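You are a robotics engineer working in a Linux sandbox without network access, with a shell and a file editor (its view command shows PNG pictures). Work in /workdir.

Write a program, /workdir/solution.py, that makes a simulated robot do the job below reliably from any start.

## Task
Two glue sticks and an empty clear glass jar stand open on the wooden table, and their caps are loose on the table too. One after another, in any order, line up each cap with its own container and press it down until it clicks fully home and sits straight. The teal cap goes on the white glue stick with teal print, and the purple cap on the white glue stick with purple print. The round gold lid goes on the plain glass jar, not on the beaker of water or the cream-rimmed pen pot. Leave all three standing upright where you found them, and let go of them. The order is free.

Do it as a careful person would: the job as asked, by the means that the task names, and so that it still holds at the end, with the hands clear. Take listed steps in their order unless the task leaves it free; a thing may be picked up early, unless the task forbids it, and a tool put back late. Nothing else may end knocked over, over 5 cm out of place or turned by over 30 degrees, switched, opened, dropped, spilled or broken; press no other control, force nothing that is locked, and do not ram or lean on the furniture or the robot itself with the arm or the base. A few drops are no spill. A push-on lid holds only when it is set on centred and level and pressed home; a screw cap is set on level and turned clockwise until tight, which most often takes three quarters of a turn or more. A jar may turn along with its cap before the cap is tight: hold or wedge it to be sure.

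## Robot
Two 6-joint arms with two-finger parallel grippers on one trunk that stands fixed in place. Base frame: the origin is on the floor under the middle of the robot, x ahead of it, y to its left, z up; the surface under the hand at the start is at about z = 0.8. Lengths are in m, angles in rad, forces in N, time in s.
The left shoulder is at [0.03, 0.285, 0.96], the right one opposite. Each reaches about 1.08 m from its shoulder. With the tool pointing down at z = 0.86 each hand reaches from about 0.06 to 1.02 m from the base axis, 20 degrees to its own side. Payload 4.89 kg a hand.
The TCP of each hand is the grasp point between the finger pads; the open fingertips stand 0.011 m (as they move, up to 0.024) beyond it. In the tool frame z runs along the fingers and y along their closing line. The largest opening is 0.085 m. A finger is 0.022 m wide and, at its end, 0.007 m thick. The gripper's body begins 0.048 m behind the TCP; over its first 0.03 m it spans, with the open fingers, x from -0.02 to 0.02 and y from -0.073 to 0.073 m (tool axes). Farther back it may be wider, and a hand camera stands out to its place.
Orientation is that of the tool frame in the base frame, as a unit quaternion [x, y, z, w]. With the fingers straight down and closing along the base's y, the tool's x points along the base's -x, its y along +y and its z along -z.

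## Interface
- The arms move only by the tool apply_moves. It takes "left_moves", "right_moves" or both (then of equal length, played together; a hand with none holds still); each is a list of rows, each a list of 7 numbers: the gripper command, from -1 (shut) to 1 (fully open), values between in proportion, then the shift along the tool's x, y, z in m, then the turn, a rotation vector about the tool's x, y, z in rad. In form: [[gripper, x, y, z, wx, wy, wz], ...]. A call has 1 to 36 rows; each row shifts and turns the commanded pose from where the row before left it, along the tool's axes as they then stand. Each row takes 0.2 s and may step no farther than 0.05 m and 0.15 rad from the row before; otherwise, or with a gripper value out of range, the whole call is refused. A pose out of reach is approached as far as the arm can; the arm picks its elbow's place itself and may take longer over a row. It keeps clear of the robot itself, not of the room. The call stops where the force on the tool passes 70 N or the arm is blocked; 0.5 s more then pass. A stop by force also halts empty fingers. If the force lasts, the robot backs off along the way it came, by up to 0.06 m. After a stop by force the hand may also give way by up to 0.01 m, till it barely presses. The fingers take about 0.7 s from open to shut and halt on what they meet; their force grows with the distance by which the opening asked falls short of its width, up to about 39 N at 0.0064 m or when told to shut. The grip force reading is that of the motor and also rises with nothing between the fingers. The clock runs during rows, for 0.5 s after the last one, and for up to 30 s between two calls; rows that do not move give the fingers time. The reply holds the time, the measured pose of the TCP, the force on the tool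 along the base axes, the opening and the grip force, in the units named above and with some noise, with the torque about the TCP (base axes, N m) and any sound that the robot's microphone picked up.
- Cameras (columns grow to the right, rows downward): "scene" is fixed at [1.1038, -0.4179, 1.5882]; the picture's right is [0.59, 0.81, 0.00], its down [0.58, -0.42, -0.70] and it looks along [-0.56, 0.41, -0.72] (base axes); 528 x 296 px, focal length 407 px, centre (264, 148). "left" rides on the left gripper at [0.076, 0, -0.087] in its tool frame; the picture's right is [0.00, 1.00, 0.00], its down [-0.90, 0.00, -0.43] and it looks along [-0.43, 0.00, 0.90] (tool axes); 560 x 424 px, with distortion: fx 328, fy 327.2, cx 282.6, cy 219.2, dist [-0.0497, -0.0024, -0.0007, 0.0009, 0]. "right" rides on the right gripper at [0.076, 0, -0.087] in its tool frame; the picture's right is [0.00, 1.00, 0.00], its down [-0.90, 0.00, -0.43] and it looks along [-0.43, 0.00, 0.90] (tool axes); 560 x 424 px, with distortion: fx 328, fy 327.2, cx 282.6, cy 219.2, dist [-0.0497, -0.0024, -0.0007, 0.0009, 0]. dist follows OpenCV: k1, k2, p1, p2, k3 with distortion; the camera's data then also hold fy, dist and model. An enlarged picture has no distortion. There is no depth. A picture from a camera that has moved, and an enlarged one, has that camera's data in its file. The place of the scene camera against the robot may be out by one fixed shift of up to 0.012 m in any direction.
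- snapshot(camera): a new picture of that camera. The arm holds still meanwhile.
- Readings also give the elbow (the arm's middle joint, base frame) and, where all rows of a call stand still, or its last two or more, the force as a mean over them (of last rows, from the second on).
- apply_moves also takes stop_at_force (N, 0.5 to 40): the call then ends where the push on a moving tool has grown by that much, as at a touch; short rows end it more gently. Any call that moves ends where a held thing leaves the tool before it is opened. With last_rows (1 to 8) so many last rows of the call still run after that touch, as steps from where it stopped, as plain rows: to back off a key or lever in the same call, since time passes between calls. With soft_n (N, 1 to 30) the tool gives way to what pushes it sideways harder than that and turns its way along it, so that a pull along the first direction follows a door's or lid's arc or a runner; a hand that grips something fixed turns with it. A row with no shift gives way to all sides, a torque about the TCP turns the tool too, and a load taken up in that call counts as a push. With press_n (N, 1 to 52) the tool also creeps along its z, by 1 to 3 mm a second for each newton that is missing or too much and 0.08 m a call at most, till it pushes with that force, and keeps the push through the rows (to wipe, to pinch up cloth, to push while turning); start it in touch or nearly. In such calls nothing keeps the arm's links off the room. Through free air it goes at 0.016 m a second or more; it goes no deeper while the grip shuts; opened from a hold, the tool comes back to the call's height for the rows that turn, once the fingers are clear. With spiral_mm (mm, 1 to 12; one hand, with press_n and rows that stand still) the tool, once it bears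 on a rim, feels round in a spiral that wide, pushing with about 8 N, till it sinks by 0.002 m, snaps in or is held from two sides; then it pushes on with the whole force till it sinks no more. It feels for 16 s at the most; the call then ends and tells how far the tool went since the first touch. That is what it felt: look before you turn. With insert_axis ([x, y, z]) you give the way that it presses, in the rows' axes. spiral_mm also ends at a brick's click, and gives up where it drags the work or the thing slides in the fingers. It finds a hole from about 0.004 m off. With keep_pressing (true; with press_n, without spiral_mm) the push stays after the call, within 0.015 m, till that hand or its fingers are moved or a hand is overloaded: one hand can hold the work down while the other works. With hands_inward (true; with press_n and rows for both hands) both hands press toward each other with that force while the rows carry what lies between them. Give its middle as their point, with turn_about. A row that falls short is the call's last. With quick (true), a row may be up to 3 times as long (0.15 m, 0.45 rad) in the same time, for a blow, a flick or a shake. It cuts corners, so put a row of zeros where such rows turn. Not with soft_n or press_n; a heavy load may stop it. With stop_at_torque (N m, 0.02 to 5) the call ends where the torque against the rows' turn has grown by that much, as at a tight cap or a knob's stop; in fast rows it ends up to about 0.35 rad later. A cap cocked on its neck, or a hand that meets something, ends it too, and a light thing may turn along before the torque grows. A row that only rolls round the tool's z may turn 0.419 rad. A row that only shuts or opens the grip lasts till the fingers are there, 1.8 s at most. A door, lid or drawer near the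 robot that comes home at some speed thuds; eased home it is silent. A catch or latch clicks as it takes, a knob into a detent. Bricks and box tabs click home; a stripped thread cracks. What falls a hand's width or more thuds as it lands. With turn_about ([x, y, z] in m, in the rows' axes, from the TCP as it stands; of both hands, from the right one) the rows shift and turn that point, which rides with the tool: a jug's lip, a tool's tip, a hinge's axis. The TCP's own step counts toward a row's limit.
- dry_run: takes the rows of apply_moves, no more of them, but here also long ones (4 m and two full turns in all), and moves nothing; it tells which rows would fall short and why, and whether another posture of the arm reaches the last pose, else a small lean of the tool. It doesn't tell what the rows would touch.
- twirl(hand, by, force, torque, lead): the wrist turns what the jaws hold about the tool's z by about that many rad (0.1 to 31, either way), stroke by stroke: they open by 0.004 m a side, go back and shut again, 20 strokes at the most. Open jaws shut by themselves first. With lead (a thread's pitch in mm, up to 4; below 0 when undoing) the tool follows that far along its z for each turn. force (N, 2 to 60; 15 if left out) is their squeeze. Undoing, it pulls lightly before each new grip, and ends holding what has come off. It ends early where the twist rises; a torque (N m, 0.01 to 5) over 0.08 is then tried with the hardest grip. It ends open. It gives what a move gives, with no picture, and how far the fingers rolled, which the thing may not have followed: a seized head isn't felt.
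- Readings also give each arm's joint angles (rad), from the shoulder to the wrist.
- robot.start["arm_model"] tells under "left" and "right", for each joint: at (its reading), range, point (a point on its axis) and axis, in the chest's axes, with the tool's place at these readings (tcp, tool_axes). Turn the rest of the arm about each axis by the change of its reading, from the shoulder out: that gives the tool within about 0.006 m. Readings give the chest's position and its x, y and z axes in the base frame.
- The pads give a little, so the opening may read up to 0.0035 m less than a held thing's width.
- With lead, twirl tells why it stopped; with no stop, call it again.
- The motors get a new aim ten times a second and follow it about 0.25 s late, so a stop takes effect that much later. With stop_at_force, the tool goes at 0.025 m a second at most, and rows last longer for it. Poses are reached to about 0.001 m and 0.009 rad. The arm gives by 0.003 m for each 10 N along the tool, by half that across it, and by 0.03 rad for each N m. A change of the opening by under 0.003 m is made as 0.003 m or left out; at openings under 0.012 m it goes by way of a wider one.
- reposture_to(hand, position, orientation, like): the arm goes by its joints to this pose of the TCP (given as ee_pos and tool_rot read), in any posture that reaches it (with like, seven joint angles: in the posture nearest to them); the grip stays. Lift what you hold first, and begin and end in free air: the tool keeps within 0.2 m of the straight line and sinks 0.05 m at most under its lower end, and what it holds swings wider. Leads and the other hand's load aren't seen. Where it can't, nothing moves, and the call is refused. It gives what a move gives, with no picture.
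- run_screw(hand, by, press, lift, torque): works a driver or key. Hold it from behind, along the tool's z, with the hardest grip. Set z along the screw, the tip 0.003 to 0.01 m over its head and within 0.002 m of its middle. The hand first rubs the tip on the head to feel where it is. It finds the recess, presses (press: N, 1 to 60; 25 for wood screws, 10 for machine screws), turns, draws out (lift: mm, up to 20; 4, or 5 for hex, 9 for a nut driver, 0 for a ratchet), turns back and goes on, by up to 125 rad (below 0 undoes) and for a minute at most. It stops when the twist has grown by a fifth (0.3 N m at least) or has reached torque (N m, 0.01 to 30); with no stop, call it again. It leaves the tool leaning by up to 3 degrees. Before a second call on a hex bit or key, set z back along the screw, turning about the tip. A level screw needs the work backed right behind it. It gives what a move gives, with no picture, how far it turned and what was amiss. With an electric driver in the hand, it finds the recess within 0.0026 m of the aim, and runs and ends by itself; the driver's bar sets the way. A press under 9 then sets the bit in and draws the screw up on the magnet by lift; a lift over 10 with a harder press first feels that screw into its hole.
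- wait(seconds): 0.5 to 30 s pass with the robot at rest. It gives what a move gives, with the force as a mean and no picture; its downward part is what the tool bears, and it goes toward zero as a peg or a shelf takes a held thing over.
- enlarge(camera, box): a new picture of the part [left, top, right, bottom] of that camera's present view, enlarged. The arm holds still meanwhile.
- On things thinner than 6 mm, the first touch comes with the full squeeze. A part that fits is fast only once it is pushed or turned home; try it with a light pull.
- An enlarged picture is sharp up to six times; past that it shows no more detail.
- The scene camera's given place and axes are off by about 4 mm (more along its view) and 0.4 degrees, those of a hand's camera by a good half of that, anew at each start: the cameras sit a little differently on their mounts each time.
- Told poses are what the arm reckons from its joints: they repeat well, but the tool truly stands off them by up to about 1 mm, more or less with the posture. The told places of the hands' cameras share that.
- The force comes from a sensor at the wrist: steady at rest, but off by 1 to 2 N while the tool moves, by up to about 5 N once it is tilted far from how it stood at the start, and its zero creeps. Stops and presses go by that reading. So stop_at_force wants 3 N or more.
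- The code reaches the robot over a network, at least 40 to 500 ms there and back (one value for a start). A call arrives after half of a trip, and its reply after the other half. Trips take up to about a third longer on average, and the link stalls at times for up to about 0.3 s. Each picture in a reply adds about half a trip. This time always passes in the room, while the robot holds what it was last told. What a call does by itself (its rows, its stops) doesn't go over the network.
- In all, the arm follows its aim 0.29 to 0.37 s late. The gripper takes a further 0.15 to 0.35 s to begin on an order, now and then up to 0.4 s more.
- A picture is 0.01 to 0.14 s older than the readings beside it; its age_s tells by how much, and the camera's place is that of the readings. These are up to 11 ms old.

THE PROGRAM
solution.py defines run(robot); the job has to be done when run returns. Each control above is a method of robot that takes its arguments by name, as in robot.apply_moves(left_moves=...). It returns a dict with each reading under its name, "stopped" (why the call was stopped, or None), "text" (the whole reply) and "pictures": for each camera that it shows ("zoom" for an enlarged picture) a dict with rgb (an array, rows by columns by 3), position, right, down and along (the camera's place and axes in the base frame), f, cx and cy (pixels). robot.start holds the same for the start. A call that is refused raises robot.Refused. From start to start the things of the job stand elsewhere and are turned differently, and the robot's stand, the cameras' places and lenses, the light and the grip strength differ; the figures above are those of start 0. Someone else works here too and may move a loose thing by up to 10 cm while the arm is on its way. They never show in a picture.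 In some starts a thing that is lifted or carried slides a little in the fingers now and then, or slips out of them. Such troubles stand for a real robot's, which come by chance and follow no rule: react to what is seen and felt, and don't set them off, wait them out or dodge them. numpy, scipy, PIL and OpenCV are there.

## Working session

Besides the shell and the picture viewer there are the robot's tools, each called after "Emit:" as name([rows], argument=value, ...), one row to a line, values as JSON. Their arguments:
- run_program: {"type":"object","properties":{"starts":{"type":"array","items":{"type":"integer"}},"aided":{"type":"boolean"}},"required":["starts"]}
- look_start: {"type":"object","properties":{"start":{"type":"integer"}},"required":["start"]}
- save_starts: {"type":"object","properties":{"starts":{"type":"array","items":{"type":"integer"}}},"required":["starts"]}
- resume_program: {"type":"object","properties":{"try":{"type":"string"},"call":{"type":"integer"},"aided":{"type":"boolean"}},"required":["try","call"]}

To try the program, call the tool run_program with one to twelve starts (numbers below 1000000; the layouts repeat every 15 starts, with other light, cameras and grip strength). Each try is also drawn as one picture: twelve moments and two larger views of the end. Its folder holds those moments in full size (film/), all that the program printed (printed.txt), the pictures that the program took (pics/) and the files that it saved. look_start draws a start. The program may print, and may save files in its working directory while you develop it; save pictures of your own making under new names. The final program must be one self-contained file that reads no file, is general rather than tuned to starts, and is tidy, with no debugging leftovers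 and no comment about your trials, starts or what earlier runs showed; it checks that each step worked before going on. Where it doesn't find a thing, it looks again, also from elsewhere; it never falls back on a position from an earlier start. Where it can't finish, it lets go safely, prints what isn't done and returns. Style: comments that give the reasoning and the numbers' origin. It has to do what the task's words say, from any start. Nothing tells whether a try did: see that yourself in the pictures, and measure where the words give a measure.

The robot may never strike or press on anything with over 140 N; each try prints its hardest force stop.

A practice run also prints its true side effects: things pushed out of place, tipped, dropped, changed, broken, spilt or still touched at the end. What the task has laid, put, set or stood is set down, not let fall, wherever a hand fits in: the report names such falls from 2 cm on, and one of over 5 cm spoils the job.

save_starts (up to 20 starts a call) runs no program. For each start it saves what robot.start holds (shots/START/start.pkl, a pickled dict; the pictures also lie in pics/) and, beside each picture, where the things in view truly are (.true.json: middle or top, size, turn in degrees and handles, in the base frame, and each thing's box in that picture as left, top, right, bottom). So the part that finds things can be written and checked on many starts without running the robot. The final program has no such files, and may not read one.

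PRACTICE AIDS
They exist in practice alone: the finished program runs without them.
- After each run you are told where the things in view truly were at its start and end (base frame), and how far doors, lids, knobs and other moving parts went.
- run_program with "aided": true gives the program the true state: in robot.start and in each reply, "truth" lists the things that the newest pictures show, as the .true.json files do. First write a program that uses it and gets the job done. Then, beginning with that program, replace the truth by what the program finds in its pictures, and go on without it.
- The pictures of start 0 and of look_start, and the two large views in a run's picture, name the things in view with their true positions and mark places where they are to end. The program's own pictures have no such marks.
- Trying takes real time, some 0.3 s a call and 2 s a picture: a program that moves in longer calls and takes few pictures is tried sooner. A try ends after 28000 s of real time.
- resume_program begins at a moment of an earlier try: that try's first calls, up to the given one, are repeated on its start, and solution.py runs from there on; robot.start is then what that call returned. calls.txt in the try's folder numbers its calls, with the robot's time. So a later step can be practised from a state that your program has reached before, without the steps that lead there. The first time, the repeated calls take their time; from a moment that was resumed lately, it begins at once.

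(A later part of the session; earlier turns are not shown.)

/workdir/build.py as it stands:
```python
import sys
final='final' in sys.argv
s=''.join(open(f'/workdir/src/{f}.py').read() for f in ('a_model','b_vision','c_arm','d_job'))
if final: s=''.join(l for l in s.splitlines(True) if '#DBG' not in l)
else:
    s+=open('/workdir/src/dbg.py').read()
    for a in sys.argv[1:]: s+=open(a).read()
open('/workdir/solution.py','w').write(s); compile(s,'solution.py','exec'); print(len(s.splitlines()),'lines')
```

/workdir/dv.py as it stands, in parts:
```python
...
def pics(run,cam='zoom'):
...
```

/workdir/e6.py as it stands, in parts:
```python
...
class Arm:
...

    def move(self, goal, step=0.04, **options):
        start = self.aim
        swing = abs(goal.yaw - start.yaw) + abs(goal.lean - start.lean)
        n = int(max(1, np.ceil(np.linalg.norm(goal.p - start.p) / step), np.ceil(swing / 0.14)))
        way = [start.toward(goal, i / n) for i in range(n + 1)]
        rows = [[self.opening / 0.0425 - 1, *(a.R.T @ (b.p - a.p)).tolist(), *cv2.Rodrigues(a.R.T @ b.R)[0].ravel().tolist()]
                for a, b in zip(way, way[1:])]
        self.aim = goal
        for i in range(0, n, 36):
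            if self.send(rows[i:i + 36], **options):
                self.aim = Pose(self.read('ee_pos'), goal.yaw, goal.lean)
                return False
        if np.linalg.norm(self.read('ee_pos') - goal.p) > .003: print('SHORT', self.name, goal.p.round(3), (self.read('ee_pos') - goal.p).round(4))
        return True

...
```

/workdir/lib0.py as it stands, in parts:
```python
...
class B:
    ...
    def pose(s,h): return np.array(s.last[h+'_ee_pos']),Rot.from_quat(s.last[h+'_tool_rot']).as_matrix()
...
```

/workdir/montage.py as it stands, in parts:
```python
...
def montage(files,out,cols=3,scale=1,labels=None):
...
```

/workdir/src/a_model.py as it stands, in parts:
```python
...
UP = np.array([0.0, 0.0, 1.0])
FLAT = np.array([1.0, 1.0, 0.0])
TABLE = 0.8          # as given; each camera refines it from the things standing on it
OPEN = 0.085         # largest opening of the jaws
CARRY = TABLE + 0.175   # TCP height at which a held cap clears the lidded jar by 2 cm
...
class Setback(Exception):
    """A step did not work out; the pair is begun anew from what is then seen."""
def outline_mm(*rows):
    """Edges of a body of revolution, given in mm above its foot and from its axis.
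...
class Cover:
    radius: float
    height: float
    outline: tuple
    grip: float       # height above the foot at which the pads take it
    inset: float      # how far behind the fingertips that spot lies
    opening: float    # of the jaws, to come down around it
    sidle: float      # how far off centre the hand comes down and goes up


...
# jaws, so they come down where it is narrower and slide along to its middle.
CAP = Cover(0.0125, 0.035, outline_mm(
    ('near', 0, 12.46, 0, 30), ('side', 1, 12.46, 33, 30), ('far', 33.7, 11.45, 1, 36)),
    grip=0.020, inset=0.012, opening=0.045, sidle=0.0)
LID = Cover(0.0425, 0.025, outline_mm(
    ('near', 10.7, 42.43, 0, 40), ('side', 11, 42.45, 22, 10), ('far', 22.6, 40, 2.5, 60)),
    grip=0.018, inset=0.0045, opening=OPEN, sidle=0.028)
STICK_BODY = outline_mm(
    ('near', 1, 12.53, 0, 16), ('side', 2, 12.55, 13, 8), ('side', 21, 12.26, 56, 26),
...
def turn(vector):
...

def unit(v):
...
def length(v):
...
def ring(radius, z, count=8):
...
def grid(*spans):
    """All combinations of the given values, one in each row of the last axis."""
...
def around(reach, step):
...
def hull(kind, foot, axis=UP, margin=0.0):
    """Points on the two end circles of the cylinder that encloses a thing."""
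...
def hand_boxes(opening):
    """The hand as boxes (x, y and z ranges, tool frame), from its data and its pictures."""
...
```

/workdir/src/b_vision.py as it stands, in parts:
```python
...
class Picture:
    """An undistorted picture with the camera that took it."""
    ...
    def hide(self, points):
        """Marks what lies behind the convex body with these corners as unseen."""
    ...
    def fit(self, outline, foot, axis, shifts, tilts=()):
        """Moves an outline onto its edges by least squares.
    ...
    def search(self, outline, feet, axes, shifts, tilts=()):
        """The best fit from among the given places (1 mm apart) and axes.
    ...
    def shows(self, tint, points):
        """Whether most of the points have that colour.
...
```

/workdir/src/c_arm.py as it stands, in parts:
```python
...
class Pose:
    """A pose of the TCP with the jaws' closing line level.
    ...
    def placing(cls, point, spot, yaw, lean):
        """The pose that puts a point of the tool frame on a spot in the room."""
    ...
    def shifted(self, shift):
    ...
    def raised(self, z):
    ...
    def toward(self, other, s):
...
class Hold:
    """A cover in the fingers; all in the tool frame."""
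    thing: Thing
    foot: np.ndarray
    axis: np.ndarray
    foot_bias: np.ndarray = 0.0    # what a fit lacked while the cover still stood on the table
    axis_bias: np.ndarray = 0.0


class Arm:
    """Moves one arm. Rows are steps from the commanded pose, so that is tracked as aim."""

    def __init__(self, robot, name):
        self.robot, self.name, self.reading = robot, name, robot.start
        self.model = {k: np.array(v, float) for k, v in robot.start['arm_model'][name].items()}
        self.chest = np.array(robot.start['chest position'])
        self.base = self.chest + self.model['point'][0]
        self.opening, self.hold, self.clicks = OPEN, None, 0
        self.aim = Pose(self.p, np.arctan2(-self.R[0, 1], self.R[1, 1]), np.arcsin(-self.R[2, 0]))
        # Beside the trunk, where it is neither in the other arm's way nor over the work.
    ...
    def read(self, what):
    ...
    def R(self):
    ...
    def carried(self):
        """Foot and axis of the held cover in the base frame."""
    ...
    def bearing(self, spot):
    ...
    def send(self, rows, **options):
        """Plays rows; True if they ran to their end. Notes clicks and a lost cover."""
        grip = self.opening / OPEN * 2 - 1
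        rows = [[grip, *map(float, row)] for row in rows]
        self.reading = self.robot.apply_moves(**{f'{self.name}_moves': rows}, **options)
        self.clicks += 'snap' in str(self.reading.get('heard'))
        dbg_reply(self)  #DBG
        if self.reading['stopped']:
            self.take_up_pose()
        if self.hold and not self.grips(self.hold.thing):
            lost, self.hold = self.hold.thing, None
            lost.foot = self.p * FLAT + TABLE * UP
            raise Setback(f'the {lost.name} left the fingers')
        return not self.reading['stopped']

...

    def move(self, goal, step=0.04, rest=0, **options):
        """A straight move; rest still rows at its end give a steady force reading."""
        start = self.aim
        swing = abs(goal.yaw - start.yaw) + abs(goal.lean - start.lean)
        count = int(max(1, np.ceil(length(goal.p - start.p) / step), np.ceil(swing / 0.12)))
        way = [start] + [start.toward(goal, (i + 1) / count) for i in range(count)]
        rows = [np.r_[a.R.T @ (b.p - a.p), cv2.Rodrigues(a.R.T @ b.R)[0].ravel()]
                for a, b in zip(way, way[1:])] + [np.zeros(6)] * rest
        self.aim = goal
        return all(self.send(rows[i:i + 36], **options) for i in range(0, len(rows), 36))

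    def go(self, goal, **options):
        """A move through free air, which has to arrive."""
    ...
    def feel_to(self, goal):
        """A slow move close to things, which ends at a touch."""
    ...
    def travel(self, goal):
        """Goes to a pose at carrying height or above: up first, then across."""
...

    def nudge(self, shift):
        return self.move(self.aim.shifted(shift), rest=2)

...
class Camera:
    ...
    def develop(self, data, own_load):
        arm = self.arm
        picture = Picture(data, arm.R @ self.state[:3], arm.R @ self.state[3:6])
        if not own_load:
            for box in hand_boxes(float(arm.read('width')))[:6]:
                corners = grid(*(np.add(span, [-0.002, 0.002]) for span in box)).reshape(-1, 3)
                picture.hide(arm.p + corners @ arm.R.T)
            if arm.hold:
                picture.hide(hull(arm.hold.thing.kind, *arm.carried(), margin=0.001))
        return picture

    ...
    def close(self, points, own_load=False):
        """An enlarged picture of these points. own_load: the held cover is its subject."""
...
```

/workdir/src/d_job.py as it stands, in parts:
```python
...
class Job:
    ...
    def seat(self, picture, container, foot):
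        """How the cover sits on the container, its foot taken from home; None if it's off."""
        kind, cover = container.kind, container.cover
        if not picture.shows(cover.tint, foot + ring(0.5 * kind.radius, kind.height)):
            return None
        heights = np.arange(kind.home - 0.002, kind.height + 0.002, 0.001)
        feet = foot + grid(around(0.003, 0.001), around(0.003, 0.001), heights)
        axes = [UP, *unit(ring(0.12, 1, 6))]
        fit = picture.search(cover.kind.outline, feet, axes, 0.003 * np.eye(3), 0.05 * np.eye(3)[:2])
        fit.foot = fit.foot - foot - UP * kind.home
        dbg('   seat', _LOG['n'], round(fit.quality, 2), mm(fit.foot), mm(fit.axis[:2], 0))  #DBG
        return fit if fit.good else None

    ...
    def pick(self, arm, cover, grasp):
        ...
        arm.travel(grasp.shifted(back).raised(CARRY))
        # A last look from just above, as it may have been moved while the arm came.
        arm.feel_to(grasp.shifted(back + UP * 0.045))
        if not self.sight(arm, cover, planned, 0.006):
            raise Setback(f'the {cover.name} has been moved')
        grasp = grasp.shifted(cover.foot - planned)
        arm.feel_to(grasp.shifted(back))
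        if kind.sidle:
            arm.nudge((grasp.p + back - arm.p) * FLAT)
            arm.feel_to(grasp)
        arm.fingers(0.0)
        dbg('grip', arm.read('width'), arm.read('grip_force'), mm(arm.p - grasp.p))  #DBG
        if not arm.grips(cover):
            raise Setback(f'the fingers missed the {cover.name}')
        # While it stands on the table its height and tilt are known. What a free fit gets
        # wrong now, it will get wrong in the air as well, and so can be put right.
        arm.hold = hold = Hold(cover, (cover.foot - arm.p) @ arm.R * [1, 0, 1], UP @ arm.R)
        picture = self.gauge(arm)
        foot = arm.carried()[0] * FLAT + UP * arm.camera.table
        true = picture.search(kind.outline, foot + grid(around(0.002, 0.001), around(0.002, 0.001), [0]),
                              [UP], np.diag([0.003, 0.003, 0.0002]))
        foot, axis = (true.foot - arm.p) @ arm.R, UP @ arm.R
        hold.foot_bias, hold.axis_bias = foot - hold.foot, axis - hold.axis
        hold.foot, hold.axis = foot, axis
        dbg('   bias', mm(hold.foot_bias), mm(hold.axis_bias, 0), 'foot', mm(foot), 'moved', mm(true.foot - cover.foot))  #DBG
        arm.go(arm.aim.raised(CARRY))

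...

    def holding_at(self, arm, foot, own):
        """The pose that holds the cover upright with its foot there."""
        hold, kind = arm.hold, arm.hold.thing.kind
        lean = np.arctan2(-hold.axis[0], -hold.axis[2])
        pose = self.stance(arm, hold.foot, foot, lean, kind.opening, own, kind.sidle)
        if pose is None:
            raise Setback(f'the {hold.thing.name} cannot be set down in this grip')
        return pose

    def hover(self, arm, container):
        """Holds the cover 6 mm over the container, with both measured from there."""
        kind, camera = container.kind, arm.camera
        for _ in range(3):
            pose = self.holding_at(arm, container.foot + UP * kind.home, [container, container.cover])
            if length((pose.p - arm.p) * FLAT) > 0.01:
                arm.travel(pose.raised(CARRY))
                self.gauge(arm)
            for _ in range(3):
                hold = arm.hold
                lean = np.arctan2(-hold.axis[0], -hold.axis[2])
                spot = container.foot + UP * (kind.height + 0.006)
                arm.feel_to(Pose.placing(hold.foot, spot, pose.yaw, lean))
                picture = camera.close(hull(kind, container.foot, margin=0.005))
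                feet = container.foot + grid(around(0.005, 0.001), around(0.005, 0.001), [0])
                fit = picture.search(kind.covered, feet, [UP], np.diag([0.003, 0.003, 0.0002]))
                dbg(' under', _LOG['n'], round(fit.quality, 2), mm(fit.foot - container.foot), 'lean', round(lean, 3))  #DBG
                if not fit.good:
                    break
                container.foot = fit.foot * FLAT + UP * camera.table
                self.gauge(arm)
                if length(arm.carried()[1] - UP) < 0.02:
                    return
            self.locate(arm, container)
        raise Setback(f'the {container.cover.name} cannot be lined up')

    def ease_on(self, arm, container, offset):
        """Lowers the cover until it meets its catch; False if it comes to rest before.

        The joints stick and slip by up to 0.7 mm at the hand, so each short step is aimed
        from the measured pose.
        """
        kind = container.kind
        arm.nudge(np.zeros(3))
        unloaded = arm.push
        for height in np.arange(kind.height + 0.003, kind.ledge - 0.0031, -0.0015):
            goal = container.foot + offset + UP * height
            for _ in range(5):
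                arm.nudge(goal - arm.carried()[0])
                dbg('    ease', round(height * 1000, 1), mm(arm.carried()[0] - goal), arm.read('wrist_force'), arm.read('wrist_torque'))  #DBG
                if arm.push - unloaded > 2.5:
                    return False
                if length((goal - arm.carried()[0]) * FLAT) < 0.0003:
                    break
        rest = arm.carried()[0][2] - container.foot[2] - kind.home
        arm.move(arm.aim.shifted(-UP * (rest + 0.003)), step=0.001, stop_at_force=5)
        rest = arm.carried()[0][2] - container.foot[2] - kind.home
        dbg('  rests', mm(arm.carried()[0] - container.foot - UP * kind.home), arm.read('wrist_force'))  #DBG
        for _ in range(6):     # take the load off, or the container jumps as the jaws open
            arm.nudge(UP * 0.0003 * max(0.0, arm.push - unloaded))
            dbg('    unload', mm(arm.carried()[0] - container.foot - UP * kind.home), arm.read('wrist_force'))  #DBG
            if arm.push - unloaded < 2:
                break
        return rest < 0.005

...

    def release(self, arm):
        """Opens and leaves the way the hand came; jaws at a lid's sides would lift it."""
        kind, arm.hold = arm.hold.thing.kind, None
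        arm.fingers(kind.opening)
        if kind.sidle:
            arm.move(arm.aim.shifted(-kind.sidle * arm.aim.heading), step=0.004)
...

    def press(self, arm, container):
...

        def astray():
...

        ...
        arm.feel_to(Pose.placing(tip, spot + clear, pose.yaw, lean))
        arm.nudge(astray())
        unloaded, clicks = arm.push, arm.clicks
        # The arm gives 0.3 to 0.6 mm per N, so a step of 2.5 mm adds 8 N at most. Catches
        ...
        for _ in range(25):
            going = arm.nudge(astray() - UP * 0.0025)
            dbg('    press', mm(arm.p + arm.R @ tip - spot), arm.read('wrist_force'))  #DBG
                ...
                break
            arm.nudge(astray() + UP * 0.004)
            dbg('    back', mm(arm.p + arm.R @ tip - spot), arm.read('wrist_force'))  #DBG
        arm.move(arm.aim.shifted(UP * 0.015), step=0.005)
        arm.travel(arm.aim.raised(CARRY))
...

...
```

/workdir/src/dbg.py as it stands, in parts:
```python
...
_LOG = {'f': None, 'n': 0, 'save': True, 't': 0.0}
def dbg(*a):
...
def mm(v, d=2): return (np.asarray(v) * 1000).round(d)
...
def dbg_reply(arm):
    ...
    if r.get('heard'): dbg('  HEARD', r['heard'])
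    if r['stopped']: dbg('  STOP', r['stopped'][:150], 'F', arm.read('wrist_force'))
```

View /workdir/v/a.png

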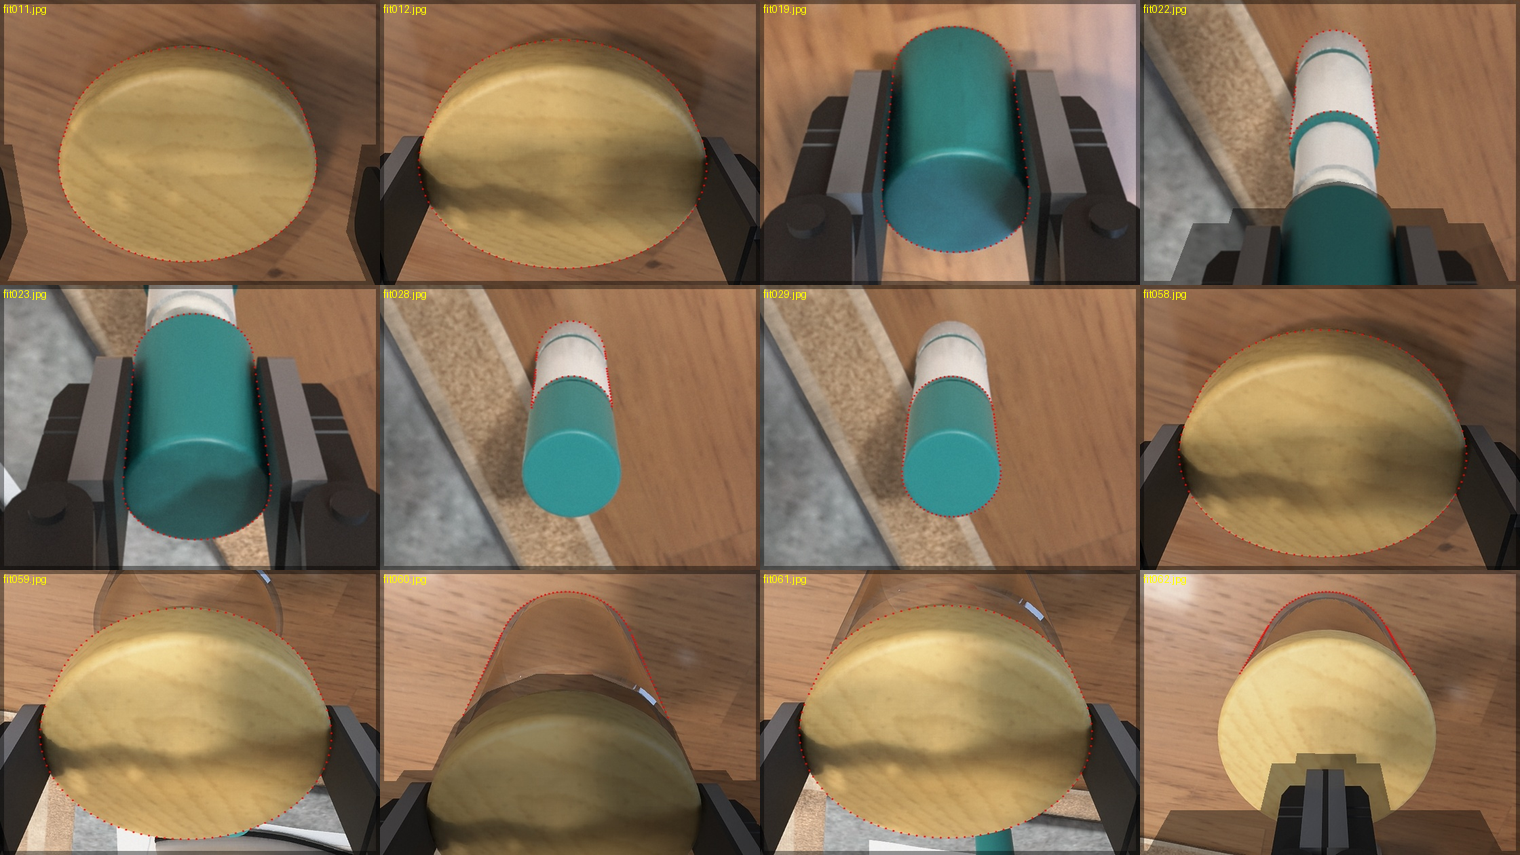

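```bash
cd /workdir && cat > t4.py <<'EOF'
exec(open('dv.py').read())
ims=[]
for d in pics('013_start0'):
  if not 800<d['f']<1100 and not 380<d['f']<520: continue
  for margin in (None,.0007):
    pic=Picture(d); R=(np.array([[0,1,0],[-.903,0,-.43],[-.43,0,.903]]).T@pic.axes).T
    p=pic.eye-R@[.076,0,-.087]; k=CAP if d['f']>800 else LID; foot=p+R@[.001,0,.033 if k is CAP else .025]
    if not any(pic.shows(t,foot+ring(.005,k.height)) for t in (('teal','purple') if k is CAP else ('gold',))): continue
    if margin is not None:
        for box in hand_boxes(2*k.radius)[:6]:
            pic.hide(p+grid(*(np.add(s,[-margin,margin]) for s in box)).reshape(-1,3)@R.T)
    F=pic.search(k.outline,foot+grid(around(.003,.001),around(.003,.001),[0]),[UP],np.diag([.003,.003,.003]),[.1*R[:,1]])
    if F.quality<.25: continue
    G=pic.fit(k.outline,F.foot,UP,.003*np.eye(3))
    print(d['file'],margin,round(F.quality,2),'z',mm(F.foot[2]),mm((F.foot-p)@R),mm((F.axis-UP)@R[:,0],0),'upright',mm((G.foot-p)@R),mm(np.sqrt(np.linalg.eigvalsh(F.spread))))
    if margin: ims.append(_LOG['last'])
montage([ims[0],ims[1],ims[3],ims[-4]],'v/a.png',2,1.2)
EOF
python3 t4.py
```

```text
089_zoom None 0.45 z 798.32 [ 1.73  1.39 34.58] -25.0 upright [ 1.76  1.37 34.12] [0.02 0.02 0.2 ]
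089_zoom 0.0007 0.53 z 798.81 [ 1.83  1.36 34.07] -2.0 upright [ 1.83  1.37 34.03] [0.02 0.03 0.74]
093_zoom None 0.46 z 940.5 [ 1.77  1.44 34.58] -38.0 upright [ 1.84  1.42 33.86] [0.02 0.02 0.19]
093_zoom 0.0007 0.55 z 940.78 [ 1.83  1.44 34.29] -25.0 upright [ 1.91  1.43 33.79] [0.02 0.03 0.63]
096_zoom None 0.45 z 892.1 [ 1.79  1.47 34.55] -25.0 upright [ 1.81  1.44 34.13] [0.02 0.02 0.2 ]
096_zoom 0.0007 0.54 z 892.64 [ 1.9   1.44 33.99] 2.0 upright [ 1.89  1.44 34.03] [0.02 0.03 0.72]
134_zoom None 0.45 z 891.83 [ 1.76  1.47 34.62] -27.0 upright [ 1.8   1.45 34.13] [0.02 0.02 0.2 ]
134_zoom 0.0007 0.54 z 892.25 [ 1.87  1.46 34.19] -8.0 upright [ 1.89  1.46 34.02] [0.02 0.03 0.69]
153_zoom None 0.44 z 892.85 [ 1.79  1.46 34.6 ] -27.0 upright [ 1.81  1.45 34.13] [0.02 0.02 0.19]
153_zoom 0.0007 0.52 z 893.27 [ 1.88  1.46 34.16] -7.0 upright [ 1.9   1.46 34.02] [0.02 0.03 0.69]
226_zoom None 0.44 z 797.89 [-0.43  1.55 33.68] -22.0 upright [-0.27  1.5  33.07] [0.02 0.02 0.21]
226_zoom 0.0007 0.55 z 797.89 [-0.43  1.52 33.69] -23.0 upright [-0.2   1.51 32.99] [0.02 0.03 0.89]
229_zoom None 0.46 z 940.98 [-0.67  1.48 33.78] -26.0 upright [-0.49  1.45 33.07] [0.02 0.02 0.21]
229_zoom 0.0007 0.56 z 940.81 [-0.72  1.48 33.95] -33.0 upright [-0.39  1.47 32.94] [0.02 0.03 0.82]
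232_zoom None 0.44 z 891.13 [-0.66  1.56 33.77] -23.0 upright [-0.52  1.52 33.17] [0.02 0.02 0.22]
232_zoom 0.0007 0.52 z 891.44 [-0.55  1.54 33.46] -13.0 upright [-0.42  1.54 33.07] [0.02 0.03 0.92]
```

```bash
cd /workdir && python3 - <<'EOF'
def sub(f,a,b,n=1):
    s=open(f).read(); assert s.count(a)>=1,(f,a); open(f,'w').write(s.replace(a,b))
def cut(f,a,b,new):
    s=open(f).read(); i=s.index(a); j=s.index(b,i); open(f,'w').write(s[:i]+new+s[j:])
C,D,A='src/c_arm.py','src/d_job.py','src/a_model.py'
cut(C,"    foot_bias: np.ndarray","\n\nclass Arm","    axis_bias: np.ndarray = None    # what a fit got wrong while it still stood on the table\n")
sub(C,'''    def move(self, goal, step=0.04, rest=0, **options):
        """A straight move; rest still rows at its end give a steady force reading."""''','''    def move(self, goal, step=0.04, **options):
        """A straight move. Two still rows at its end let pose and force settle."""''')
sub(C,"[np.zeros(6)] * rest","[np.zeros(6)] * 2")
sub(C,"self.move(self.aim.shifted(shift), rest=2)","self.move(self.aim.shifted(shift))")
sub(C,'''        grip = self.opening / OPEN * 2 - 1
''','''        grip, before = self.opening / OPEN * 2 - 1, self.p
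''')
sub(C,"lost.foot = self.p * FLAT + TABLE * UP","lost.foot = (before + self.p) / 2 * FLAT + TABLE * UP")
sub(C,'''        if not own_load:
''','''        if length(data['position'] - arm.p - arm.R @ self.at) > 0.00035: dbg('   LAG', mm(data['position'] - arm.p - arm.R @ self.at))  #DBG
        if not own_load:
''')
sub(A,'''    outline: tuple
    grip: float ''','''    outline: tuple
    crown: tuple      # the edges that still stand out once it is on its container
    grip: float ''')
cut(A,"CAP = Cover(","STICK_BODY",'''CAP_CROWN = outline_mm(('side', 6, 12.46, 33, 30), ('far', 33.7, 11.45, 1, 36))
CAP = Cover(0.0125, 0.035, outline_mm(('near', 0, 12.46, 0, 30)) + CAP_CROWN, CAP_CROWN,
            grip=0.020, inset=0.012, opening=0.045, sidle=0.0)
LID_CROWN = outline_mm(
    ('near', 10.7, 42.43, 0, 40), ('side', 11, 42.45, 22, 10), ('far', 22.6, 40, 2.5, 60))
LID = Cover(0.0425, 0.025, LID_CROWN, LID_CROWN,
            grip=0.018, inset=0.0045, opening=OPEN, sidle=0.028)
''')
cut(D,"        heights = np.arange(kind.home - 0.002","        fit.foot = fit.foot - foot",'''        feet = foot + np.outer(np.arange(kind.home - 0.002, kind.height + 0.002, 0.001), UP)
        # A cap is kept upright by the neck inside it; a lid can lie cocked.
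        cockable = cover.kind is LID
        fit = picture.search(cover.kind.crown, feet, [UP, *unit(ring(0.12, 1, 8 * cockable))],
                             np.diag([0.0002, 0.0002, 0.004]), 0.05 * np.eye(3)[:2 * cockable])
''')
cut(D,"        # While it stands on the table its height","    def holding_at",'''        arm.hold = Hold(cover, (cover.foot - arm.p) @ arm.R * [1, 0, 1], UP @ arm.R)
        self.gauge(arm)
        arm.go(arm.aim.raised(CARRY))

    def gauge(self, arm):
        """Measures the cover in the fingers, where it can slide and turn between the pads."""
        hold, R = arm.hold, arm.R
        kind = hold.thing.kind
        foot, axis = arm.carried()
        for doubt in (0.003, 0.012):
            picture = arm.camera.close(hull(kind, foot, axis, doubt), own_load=True)
            feet = foot + grid(around(doubt, 0.001), around(0.001, 0.001), around(doubt, 0.001)) @ R.T
            axes = [turn(R[:, 1] * angle) @ axis for angle in around(30 * doubt, 0.09)]
            fit = picture.search(kind.outline, feet, axes, 0.003 * np.eye(3), [0.1 * R[:, 1]])
            dbg(' gauge', _LOG['n'], round(fit.quality, 2), 'tilt', mm(fit.axis @ R - hold.axis + (0 if hold.axis_bias is None else hold.axis_bias), 0), arm.read('width'))  #DBG
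            if fit.quality > 0.3:
                break
        else:
            raise Setback(f'the {hold.thing.name} sits badly in the fingers')
        # The dark pads bias the tilt by up to 0.03 rad. The first picture, with the cover
        # still upright on the table, tells by how much; 0.025 rad of change is no noise.
        if hold.axis_bias is None:
            hold.axis_bias = hold.axis - fit.axis @ R
        if length(fit.axis @ R + hold.axis_bias - hold.axis) > 0.025:
            hold.axis = unit(fit.axis @ R + hold.axis_bias)
        axis = R @ hold.axis
        foot = fit.foot + (fit.axis - axis) * kind.height / 2
        foot = (picture.fit(kind.outline, foot, axis, 0.003 * np.eye(3)).foot - arm.p) @ R
        dbg('    slid', mm(foot - hold.foot), 'foot', mm(foot), 'z', mm((arm.p + R @ foot)[2] - arm.camera.table))  #DBG
        hold.foot = foot

''')
sub(D,"np.diag([0.003, 0.003, 0.0002]))\n                dbg(' under'","np.diag([0.003, 0.003, 0.0004]))\n                dbg(' under'")
cut(D,"    def ease_on","    def release",'''    def ease_on(self, arm, container, offsets):
        """Lowers the cover past the container's edges; False if it rests on them each time.

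        The arm ignores steps under 1 mm but repeats those of 2 mm to 0.2 mm, so sideways
        errors are corrected along with the steps down, and only in part, as they are noisy.
        """
        kind = container.kind
        arm.nudge(np.zeros(3))
        unloaded, aimed, top = arm.push, arm.carried()[0], kind.height + 0.004
        for offset in offsets:
            for height in np.arange(top, kind.ledge - 0.0045, -0.002):
                goal = container.foot + offset + UP * height
                arm.nudge(goal - aimed + 0.6 * (aimed - arm.carried()[0]) * FLAT)
                aimed = goal
                if height < kind.ledge + 0.002: dbg('    ease', round(height * 1000, 1), mm((arm.carried()[0] - goal + offset) @ turn([0, 0, arm.aim.yaw])), round(arm.push - unloaded, 1))  #DBG
                if arm.push - unloaded > 2.5:
                    break
            else:
                return True
            top = kind.ledge + 0.004
        return False

    def set_on(self, arm, container):
        """Puts the held cover on the container as far as its catch, and lets go."""
        kind = container.kind
        # A cap has some 0.3 mm of play on its neck. If the middle fails, try around it.
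        for radius in (0.0004, 0.0007, 0.001):
            self.hover(arm, container)
            unloaded = arm.push
            if self.ease_on(arm, container, [np.zeros(3)] * 2 + list(ring(radius, 0, 5))):
                seat = container.foot[2] + kind.home
                way = arm.carried()[0][2] - seat + 0.003
                arm.move(arm.aim.shifted(-UP * way), step=0.001, stop_at_force=5)
                dbg('  rests', mm(arm.carried()[0] - container.foot - UP * kind.home), arm.read('wrist_force'))  #DBG
                if arm.carried()[0][2] - seat < 0.005:
                    self.unload(arm, unloaded)
                    return self.release(arm)
            arm.go(arm.aim.shifted(UP * (container.foot[2] + kind.height + 0.006 - arm.carried()[0][2])))
        raise Setback(f'the {container.cover.name} does not go on')

    def unload(self, arm, unloaded):
        """Takes the push off, or the thing below would jump as the jaws open."""
        for _ in range(6):
            if arm.push - unloaded < 2.5:
                break
            arm.nudge(UP * 0.0012)

''')
sub(D,"        arm.nudge(astray())\n","")
sub(D,"arm.nudge(astray() - UP * 0.0025)","arm.nudge(0.6 * astray() - UP * 0.0025)")
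sub(D,"arm.nudge(astray() + UP * 0.004)","arm.nudge(0.6 * astray() + UP * 0.004)")
sub(D,"            dbg('    back', mm(arm.p + arm.R @ tip - spot), arm.read('wrist_force'))  #DBG\n","")
sub(D,'''            arm.nudge((grasp.p + back - arm.p) * FLAT)
            arm.feel_to(grasp)''','''            arm.feel_to(arm.aim.shifted((grasp.p - arm.p) * FLAT))''')
EOF
python3 build.py; cat > sm.py <<'EOF'
import sys,glob,re
for d in sorted(glob.glob(f'/workdir/runs/{sys.argv[1]}*'),key=lambda s:int(s.split('start')[1])):
    print('==',d[14:]); pat=sys.argv[2] if len(sys.argv)>2 else 'SETBACK|MOVED|thud|left the tool|SHORT|LAG'
    for l in open(d+'/log.txt'):
        if re.search(pat,l): print(l.rstrip()[:int(sys.argv[3]) if len(sys.argv)>3 else 130])
EOF
```

```text
1086 lines
```

Emit:
run_program(starts=[1], aided=true)

```text
start 1: the program ran to its end; ended at 381 s after 192 calls; force stops 0; side effects: none; picture: runs/015_start1/film.png
truly, at the start (base frame, m): glue stick middle [0.705, -0.211, 0.844], turned -5.0 degrees; glue stick middle [0.571, -0.338, 0.844], turned 162.0 degrees; button jar middle [0.756, 0.121, 0.852], turned -67.0 degrees; glue stick cap middle [0.573, -0.106, 0.817], turned -135.0 degrees; filling cup middle [0.583, -0.491, 0.847], turned 45.0 degrees; wooden clapper middle [0.714, -0.453, 0.821], turned -42.0 degrees; trigger middle [0.709, -0.578, 0.95], turned to -0.0 degrees (shut 0.0, open 17.0); glue stick cap middle [0.693, 0.014, 0.817], turned -135.0 degrees; silicone iron rest middle [0.834, -0.375, 0.803], turned -45.0 degrees; water sprayer middle [0.701, -0.596, 0.897], turned -115.0 degrees
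truly, at the end (base frame, m): glue stick middle [0.705, -0.211, 0.844], turned -5.0 degrees; glue stick middle [0.572, -0.338, 0.844], turned 162.0 degrees; button jar middle [0.756, 0.121, 0.852], turned -67.0 degrees; glue stick cap middle [0.572, -0.338, 0.88], turned -157.0 degrees; filling cup middle [0.583, -0.491, 0.847], turned 45.0 degrees; glue stick cap middle [0.705, -0.211, 0.88], turned -166.0 degrees; trigger middle [0.709, -0.578, 0.95], turned to -0.0 degrees (shut 0.0, open 17.0); wooden clapper middle [0.714, -0.453, 0.821], turned -42.0 degrees; water sprayer middle [0.701, -0.596, 0.897], turned -115.0 degrees; silicone iron rest middle [0.834, -0.375, 0.803], turned -45.0 degrees
truly, parts that move: trigger turns from 0 (shut) to 17 (open) degrees: -0 at the start, -0 to -0 on the way, -0 at the end; spray button slides from 0 (shut) to 5 (open) mm: -0 at the start, -0 to -0 on the way, -0 at the end; filler flap turns from 0 (shut) to 125 (open) degrees: 0 at the start, 0 to 0 on the way, 0 at the end; steam dial turns from 0 (shut) to 120 (open) degrees: 0 at the start, 0 to 0 on the way, 0 at the end; heat dial turns from 0 (shut) to 270 (open) degrees: 0 at the start, 0 to 0 on the way, 0 at the end
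The jar is shut.
The teal glue stick is shut.
The purple glue stick is shut.
```

```bash
cd /workdir && python3 sm.py 015 'SETBACK|MOVED|HEARD|left the tool|SHORT|LAG|ease|rests|slid|under|seat|plan|gauge|grip'
```

```text
== 015_start1
[8]    LAG [ 0.4 -0.2  0.3]
[12]    LAG [0.2 0.1 0.7]
[14]    LAG [ 0.2 -0.1  0.4]
[21]    LAG [ 0.24 -0.1   0.41]
[43]    LAG [-0.5   0.01  0.57]
[46]    LAG [-0.44 -0.03  0.37]
[55]    LAG [0.33 0.12 0.32]
[64]    LAG [-0.52 -0.38  0.63]
[72]    LAG [-0.24 -0.43  0.48]
[75]    LAG [ 0.06 -0.44  0.35]
[75] plan left lean 0.24 swing 0.0
[84]    LAG [-0.52 -0.2   0.19]
[88]    LAG [0.06 0.27 0.48]
[92]    LAG [-0.44 -0.46  0.56]
[96] plan left lean 0.24 swing 0.0
[105]    LAG [ 0.09 -0.27  0.61]
[114] grip 0.084 29.3 [-1.02  0.4   1.  ]
[114]    LAG [-0.17 -0.    0.32]
[114]  gauge 12 0.49 tilt [ 7.  0. -2.] 0.084
[114]     slid [ 0.34 -0.04 -0.36] foot [ 3.9  -0.04 24.04] z 0.24
[120]    LAG [ 0.14 -0.3   0.47]
[120]  gauge 13 0.42 tilt [-0. -0.  0.] 0.084
[120]     slid [-0.45 -0.19  0.12] foot [ 3.45 -0.23 24.16] z 149.44
[124]  under 14 0.42 [-0.07 -0.02  0.27] lean 0.244
[124]  gauge 15 0.43 tilt [-0. -0.  0.] 0.084
[124]     slid [0.57 0.35 0.16] foot [ 4.03  0.13 24.31] z 109.95
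[131]     ease 104.2 [ 0.15 -0.26 -0.25] -0.4
[132]     ease 102.2 [-0.17  0.47  0.05] -0.9
[134]     ease 100.2 [-0.17  0.47 -0.35] -0.6
[136]   rests [0.13 0.1  0.65] [-1.5  1.   1.3]
[149]    LAG [-0.24 -0.35  0.44]
[149]    seat 17 0.55 [ 0.32 -0.25 -1.23] [3. 1.]
[158]   HEARD snap
[170]    LAG [-0.47 -0.2   0.21]
[170]    seat 19 0.48 [ 0.12 -0.29 -2.83] [2. 8.]
[175]    LAG [-0.24 -0.05  0.29]
[175]    seat 21 0.58 [-0.1   0.15  0.08] [-4. -2.]
[175] plan right lean 0.0 swing 0.25
[183]    LAG [ 0.03 -0.47  0.48]
[187]    LAG [0.05 0.41 0.62]
[191]    LAG [ 0.09 -0.22  0.33]
[195]    LAG [0.02 0.12 0.4 ]
[195] plan right lean 0.0 swing 0.25
[206]    LAG [0.41 0.41 0.4 ]
[212] grip 0.0248 28.5 [ 0.37 -0.16 -0.68]
[212]    LAG [ 0.41 -0.09  0.1 ]
[212]  gauge 27 0.42 tilt [-19.  -0.   0.] 0.0248
[212]     slid [ 0.22 -0.12  0.08] foot [ 0.34 -0.12 31.11] z -0.06
[218]    LAG [ 0.48 -0.3   0.08]
[218]  gauge 28 0.45 tilt [ 2.  0. -0.] 0.0248
[218]     slid [-0.18 -0.1   0.01] foot [ 0.16 -0.22 31.12] z 143.53
[222]    LAG [0.55 0.27 0.5 ]
[222]  under 29 0.49 [ 0.02  0.04 -0.01] lean -0.0
[222]    LAG [0.55 0.27 0.5 ]
[222]  gauge 30 0.41 tilt [-1.  0.  0.] 0.0248
[222]     slid [-0.16  0.3  -0.46] foot [-0.    0.09 30.66] z 92.49
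[232]     ease 83.5 [ 0.36  0.73 -0.11] 0.2
[234]     ease 81.5 [ 0.37 -0.22 -0.01] 0.6
[235]     ease 79.5 [-0.42 -0.06  0.39] 0.5
[240]   rests [ 0.02 -0.39  1.49] [-0.2  0.2  1.5]
[250]    seat 32 0.52 [-0.2  -0.3   1.35] [0. 0.]
[264]   HEARD snap
[278]    LAG [-0.06 -0.28  0.42]
[278]    seat 34 0.61 [ 0.07 -0.11  0.26] [0. 0.]
[282]    LAG [0.1  0.36 0.38]
[282]    seat 36 0.51 [ 0.05  0.09 -0.06] [0. 0.]
[282] plan right lean 0.0 swing 0.0
[286]    LAG [ 0.26 -0.09  0.26]
[291]    LAG [-0.17  0.36  0.35]
[294]    LAG [ 0.01 -0.33  0.2 ]
[299]    LAG [-0.19  0.71  0.08]
[299] plan right lean 0.0 swing 0.0
[315] grip 0.0252 28.8 [-0.94  0.23  0.6 ]
[315]    LAG [0.4  0.34 0.69]
[315]  gauge 42 0.44 tilt [-12.  -0.   0.] 0.0252
[315]     slid [-0.08  0.24 -0.05] foot [-0.67  0.24 32.26] z 0.18
[322]    LAG [ 0.6  -0.34  0.03]
[322]  gauge 43 0.49 tilt [ 5.  0. -0.] 0.0252
[322]     slid [-0.13 -0.52  0.71] foot [-0.81 -0.29 32.98] z 141.96
[326]    LAG [ 0.5  -0.14  0.23]
[326]  under 44 0.53 [ 0.29 -0.09 -0.2 ] lean 0.002
[326]    LAG [ 0.4  -0.14  0.23]
[326]  gauge 45 0.46 tilt [ 3.  0. -0.] 0.0252
[326]     slid [ 0.17  0.26 -0.24] foot [-0.64 -0.03 32.74] z 94.1
[336]     ease 83.5 [-0.35 -0.01 -0.4 ] -0.1
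[338]     ease 81.5 [-0.13  0.06 -0.4 ] -0.1
[339]     ease 79.5 [ 0.87 -0.   -0.3 ] 0.1
[344]   rests [0.36 0.14 1.  ] [ 0.2 -0.2  1. ]
[353]    LAG [ 0.2  -0.31 -0.04]
[353]    seat 47 0.54 [-0.06 -0.15  2.29] [0. 0.]
[364]   HEARD snap
[377]    LAG [-0.09 -0.17  0.32]
[377]    seat 49 0.6 [ 0.01 -0.03  0.38] [0. 0.]
[381]    LAG [0.24 0.14 0.3 ]
[381]    seat 51 0.53 [ 0.11  0.17 -0.05] [0. 0.]
```

```bash
cd /workdir && cat > x2.py <<'EOF'
def run(robot):
    _LOG['save']=False
    a=Arm(robot,'left'); P=np.array([.622,-.056,.8]); b=a.bearing(P); g=Pose(P+UP*.085,b,0.0); a.travel(g.raised(CARRY)); a.go(g)
    B=np.array([g.heading,np.cross(UP,g.heading),UP]); first=None
    cmds=[[0,t*.0003,0] for t in (0,1,2,3,4,5,6,5,4,3,2)]+[[0,.0006,-z*.002] for z in range(1,9)]+[[t*.0003,.0006,-.016] for t in (1,2,3,4)]
    for c in cmds:
        a.move(g.shifted(c@B)); pic=a.camera.close(hull(CAP,P,margin=.005))
        F=pic.search(CAP.outline,P+grid(around(.004,.001),around(.004,.001),[0]),[UP],np.diag([.003,.003,.00002]))
        rd=B@(a.p-g.p)-c; cam=B@(pic.eye-pic.axes.T@(a.camera.axes@a.camera.at)-g.p)-c; seen=B@(F.foot-P)
        if first is None: first=seen
        print(mm(c,1),'reading-cmd',mm(rd,1),'camera-cmd',mm(cam,1),'cap seems',mm(seen-first)[:2],a.read('joint angles'))
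EOF
python3 build.py x2.py
```

```text
1097 lines
```

Emit:
run_program(starts=[0], aided=true)

```text
start 0: the program ran to its end; ended at 52 s after 48 calls; force stops 0; side effects: none; picture: runs/016_start0/film.png
truly, at the start (base frame, m): glue stick middle [0.872, -0.08, 0.844], turned 48.0 degrees; glue stick middle [0.477, -0.325, 0.844], turned 10.0 degrees; button jar middle [0.719, -0.016, 0.852], turned 70.0 degrees; filling cup middle [0.513, -0.562, 0.847], turned 45.0 degrees; trigger middle [0.638, -0.648, 0.95], turned to -0.0 degrees (shut 0.0, open 17.0); wooden clapper middle [0.644, -0.523, 0.821], turned -42.0 degrees; glue stick cap middle [0.502, -0.177, 0.817], turned -135.0 degrees; glue stick cap middle [0.622, -0.056, 0.817], turned -135.0 degrees; silicone iron rest middle [0.764, -0.445, 0.803], turned -45.0 degrees; water sprayer middle [0.63, -0.666, 0.897], turned -115.0 degrees; lid middle [0.891, 0.127, 0.813], turned -135.0 degrees
truly, at the end (base frame, m): glue stick middle [0.872, -0.08, 0.844], turned 48.0 degrees; glue stick middle [0.477, -0.325, 0.844], turned 10.0 degrees; button jar middle [0.719, -0.016, 0.852], turned 70.0 degrees; glue stick cap middle [0.622, -0.056, 0.817], turned -135.0 degrees; glue stick cap middle [0.502, -0.177, 0.817], turned -135.0 degrees; filling cup middle [0.513, -0.562, 0.847], turned 45.0 degrees; trigger middle [0.638, -0.648, 0.95], turned to -0.0 degrees (shut 0.0, open 17.0); wooden clapper middle [0.644, -0.523, 0.821], turned -42.0 degrees; lid middle [0.891, 0.127, 0.813], turned -135.0 degrees; silicone iron rest middle [0.764, -0.445, 0.803], turned -45.0 degrees; water sprayer middle [0.63, -0.666, 0.897], turned -115.0 degrees
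truly, parts that move: trigger turns from 0 (shut) to 17 (open) degrees: -0 at the start, -0 to -0 on the way, -0 at the end
998  1.574 -0.183]
[0.  1.8 0. ] reading-cmd [-0.2 -0.4  0.5] camera-cmd [0.2 0.1 0.1] cap seems [-0.03 -0.01] [ 0.518  0.681  0.     1.318  2.     1.574 -0.185]
[0.  1.5 0. ] reading-cmd [-0.1 -0.7  0.5] camera-cmd [ 0.2 -0.2  0.1] cap seems [ 0.03 -0.  ] [ 0.52   0.681  0.     1.318  1.998  1.574 -0.183]
[0.  1.2 0. ] reading-cmd [-0.1 -0.4  0.5] camera-cmd [0.2 0.  0.1] cap seems [-0.05 -0.04] [ 0.52   0.681  0.     1.318  1.998  1.574 -0.183]
[0.  0.9 0. ] reading-cmd [ 0.  -0.8  0.5] camera-cmd [ 0.3 -0.3  0.4] cap seems [0.15 0.14] [ 0.52   0.681  0.     1.318  1.998  1.574 -0.182]
[0.  0.6 0. ] reading-cmd [ 0.  -0.2  0.5] camera-cmd [0.3 0.1 0.4] cap seems [0.11 0.06] [ 0.52   0.681  0.     1.318  1.998  1.574 -0.183]
[ 0.   0.6 -2. ] reading-cmd [ 0.1 -0.3  0.3] camera-cmd [0.3 0.2 0.5] cap seems [0.12 0.14] [ 0.52   0.682  0.     1.319  2.004  1.574 -0.183]
[ 0.   0.6 -4. ] reading-cmd [-0.1 -0.3  0.3] camera-cmd [0.3 0.1 0.3] cap seems [0.01 0.02] [ 0.52   0.686  0.     1.321  2.007  1.574 -0.183]
[ 0.   0.6 -6. ] reading-cmd [-0.1 -0.2  0.4] camera-cmd [ 0.4 -0.1  0.2] cap seems [ 0.11 -0.13] [ 0.52   0.688  0.     1.323  2.011  1.574 -0.183]
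[ 0.   0.6 -8. ] reading-cmd [ 0.2 -0.3  0.6] camera-cmd [0.4 0.  0.2] cap seems [ 0.12 -0.03] [ 0.52   0.689  0.     1.326  2.016  1.574 -0.183]
[  0.    0.6 -10. ] reading-cmd [-0.1 -0.4  0.4] camera-cmd [ 0.3 -0.   0.3] cap seems [ 0.09 -0.08] [ 0.52   0.691  0.     1.328  2.019  1.574 -0.183]
[  0.    0.6 -12. ] reading-cmd [-0.1 -0.3  0.6] camera-cmd [0.3 0.3 0.5] cap seems [0.13 0.24] [ 0.52   0.693  0.     1.33   2.023  1.574 -0.183]
[  0.    0.6 -14. ] reading-cmd [-0.1 -0.3  0.6] camera-cmd [0.3 0.3 0.5] cap seems [0.16 0.23] [ 0.52   0.696  0.     1.332  2.028  1.574 -0.183]
[  0.    0.6 -16. ] reading-cmd [-0.1 -0.4  0.6] camera-cmd [0.5 0.2 0.3] cap seems [0.29 0.11] [ 0.52   0.698  0.     1.333  2.032  1.574 -0.183]
[  0.3   0.6 -16. ] reading-cmd [-0.4 -0.4  0.6] camera-cmd [0.2 0.2 0.4] cap seems [0.26 0.18] [ 0.52   0.698  0.     1.333  2.032  1.574 -0.183]
[  0.6   0.6 -16. ] reading-cmd [ 0.4 -0.   0.4] camera-cmd [0.9 0.2 0.3] cap seems [0.2  0.06] [ 0.52   0.7    0.     1.33   2.03   1.574 -0.183]
[  0.9   0.6 -16. ] reading-cmd [ 0.1 -0.   0.4] camera-cmd [0.6 0.2 0.4] cap seems [0.23 0.06] [ 0.52   0.7    0.     1.33   2.03   1.574 -0.183]
[  1.2   0.6 -16. ] reading-cmd [-0.2 -0.   0.4] camera-cmd [0.3 0.2 0.4] cap seems [0.23 0.05] [ 0.52   0.7    0.     1.33   2.03   1.574 -0.183]
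```

```bash
cd /workdir
cat > ed.py <<'EOF'
A,B,C,D,E=('/workdir/src/%s.py'%f for f in('a_model','b_vision','c_arm','d_job','dbg'))
def sub(f,a,b):
    s=open(f).read(); assert s.count(a)==1,(f,s.count(a),a); open(f,'w').write(s.replace(a,b))
def cut(f,a,b,new):
    s=open(f).read(); assert s.count(a)==1,(f,s.count(a),a); i=s.index(a); j=s.index(b,i); open(f,'w').write(s[:i]+new+s[j:])
EOF
python3 - <<'EOF'
exec(open('/workdir/ed.py').read())
cut(C,"        if length(data['position'] - arm.p","        if not own_load:","")
sub(E,"r['stopped'][:150]","r['stopped'][:260]")
sub(C,'''    def nudge(self, shift):''','''    def lower(self, goal):
        """Goes straight to a goal below at 5 mm/s, until it bears on something with 4 N."""
        start = self.aim
        if not self.move(goal, step=0.001, stop_at_force=4):
            # After such a touch the robot keeps its commanded pose on the line.
            self.aim = start.toward(goal, (self.p[2] - start.p[2]) / (goal.p[2] - start.p[2]))

    def nudge(self, shift):''')
cut(D,"    def ease_on","    def release",'''    def set_on(self, arm, container):
        """Puts the held cover on the container as far as its catch, and lets go.

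        The arm follows steps of 2 mm and more to 0.1 mm, better than its readings tell, so
        the way down is reckoned from the pictures alone.
        """
        kind = container.kind
        # A cap has some 0.3 mm of play on its neck. If it comes to rest on the neck's edge,
        # it is lifted and tried a little aside.
        for radius in (0.0005, 0.0008, 0.0011):
            self.hover(arm, container)
            level = arm.aim.shifted(container.foot - arm.carried()[0])    # foot on foot
            clear = kind.height + 0.003
            for offset in [np.zeros(3), *ring(radius, 0, 6)]:
                arm.move(level.shifted(offset + UP * clear))
                arm.lower(level.shifted(offset + UP * (kind.home - 0.003)))
                reached = arm.aim.p[2] - level.p[2]
                dbg('  rests', mm(reached, 1), mm(offset @ turn([0, 0, level.yaw]), 1), arm.read('wrist_force'))  #DBG
                if reached < kind.ledge - 0.0055:
                    return self.release(arm)
                clear = reached + 0.003
            arm.move(level.shifted(UP * (kind.height + 0.008)))
        raise Setback(f'the {container.cover.name} does not go on')

''')
sub(D,'''                arm.feel_to(Pose.placing(hold.foot, spot, pose.yaw, lean))
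''','''                arm.feel_to(Pose.placing(hold.foot, spot + UP * 0.003, pose.yaw, lean))
                arm.nudge(-UP * 0.003)     # a last short step takes up the joints' slack
''')
cut(D,"        fit = picture.search(cover.kind.crown","        dbg('   seat'",'''        fit = picture.search(cover.kind.crown, feet, [UP, *unit(ring(0.12, 1, 8 * cockable))],
                             0.003 * np.eye(3), 0.05 * np.eye(3)[:2 * cockable])
        # Its distance is less sure than its direction: take it where the line of sight
        # meets the container's axis.
        ray = fit.foot + UP * 0.8 * cover.kind.height - picture.eye
        off = fit.foot - foot - UP * kind.home
        fit.foot = off - ray * (off @ (ray * FLAT)) / (ray @ (ray * FLAT))
''')
sub(D,"arm.feel_to(arm.aim.shifted((grasp.p - arm.p) * FLAT))","arm.feel_to(grasp)")
EOF
python3 build.py
```

```text
1074 lines
```

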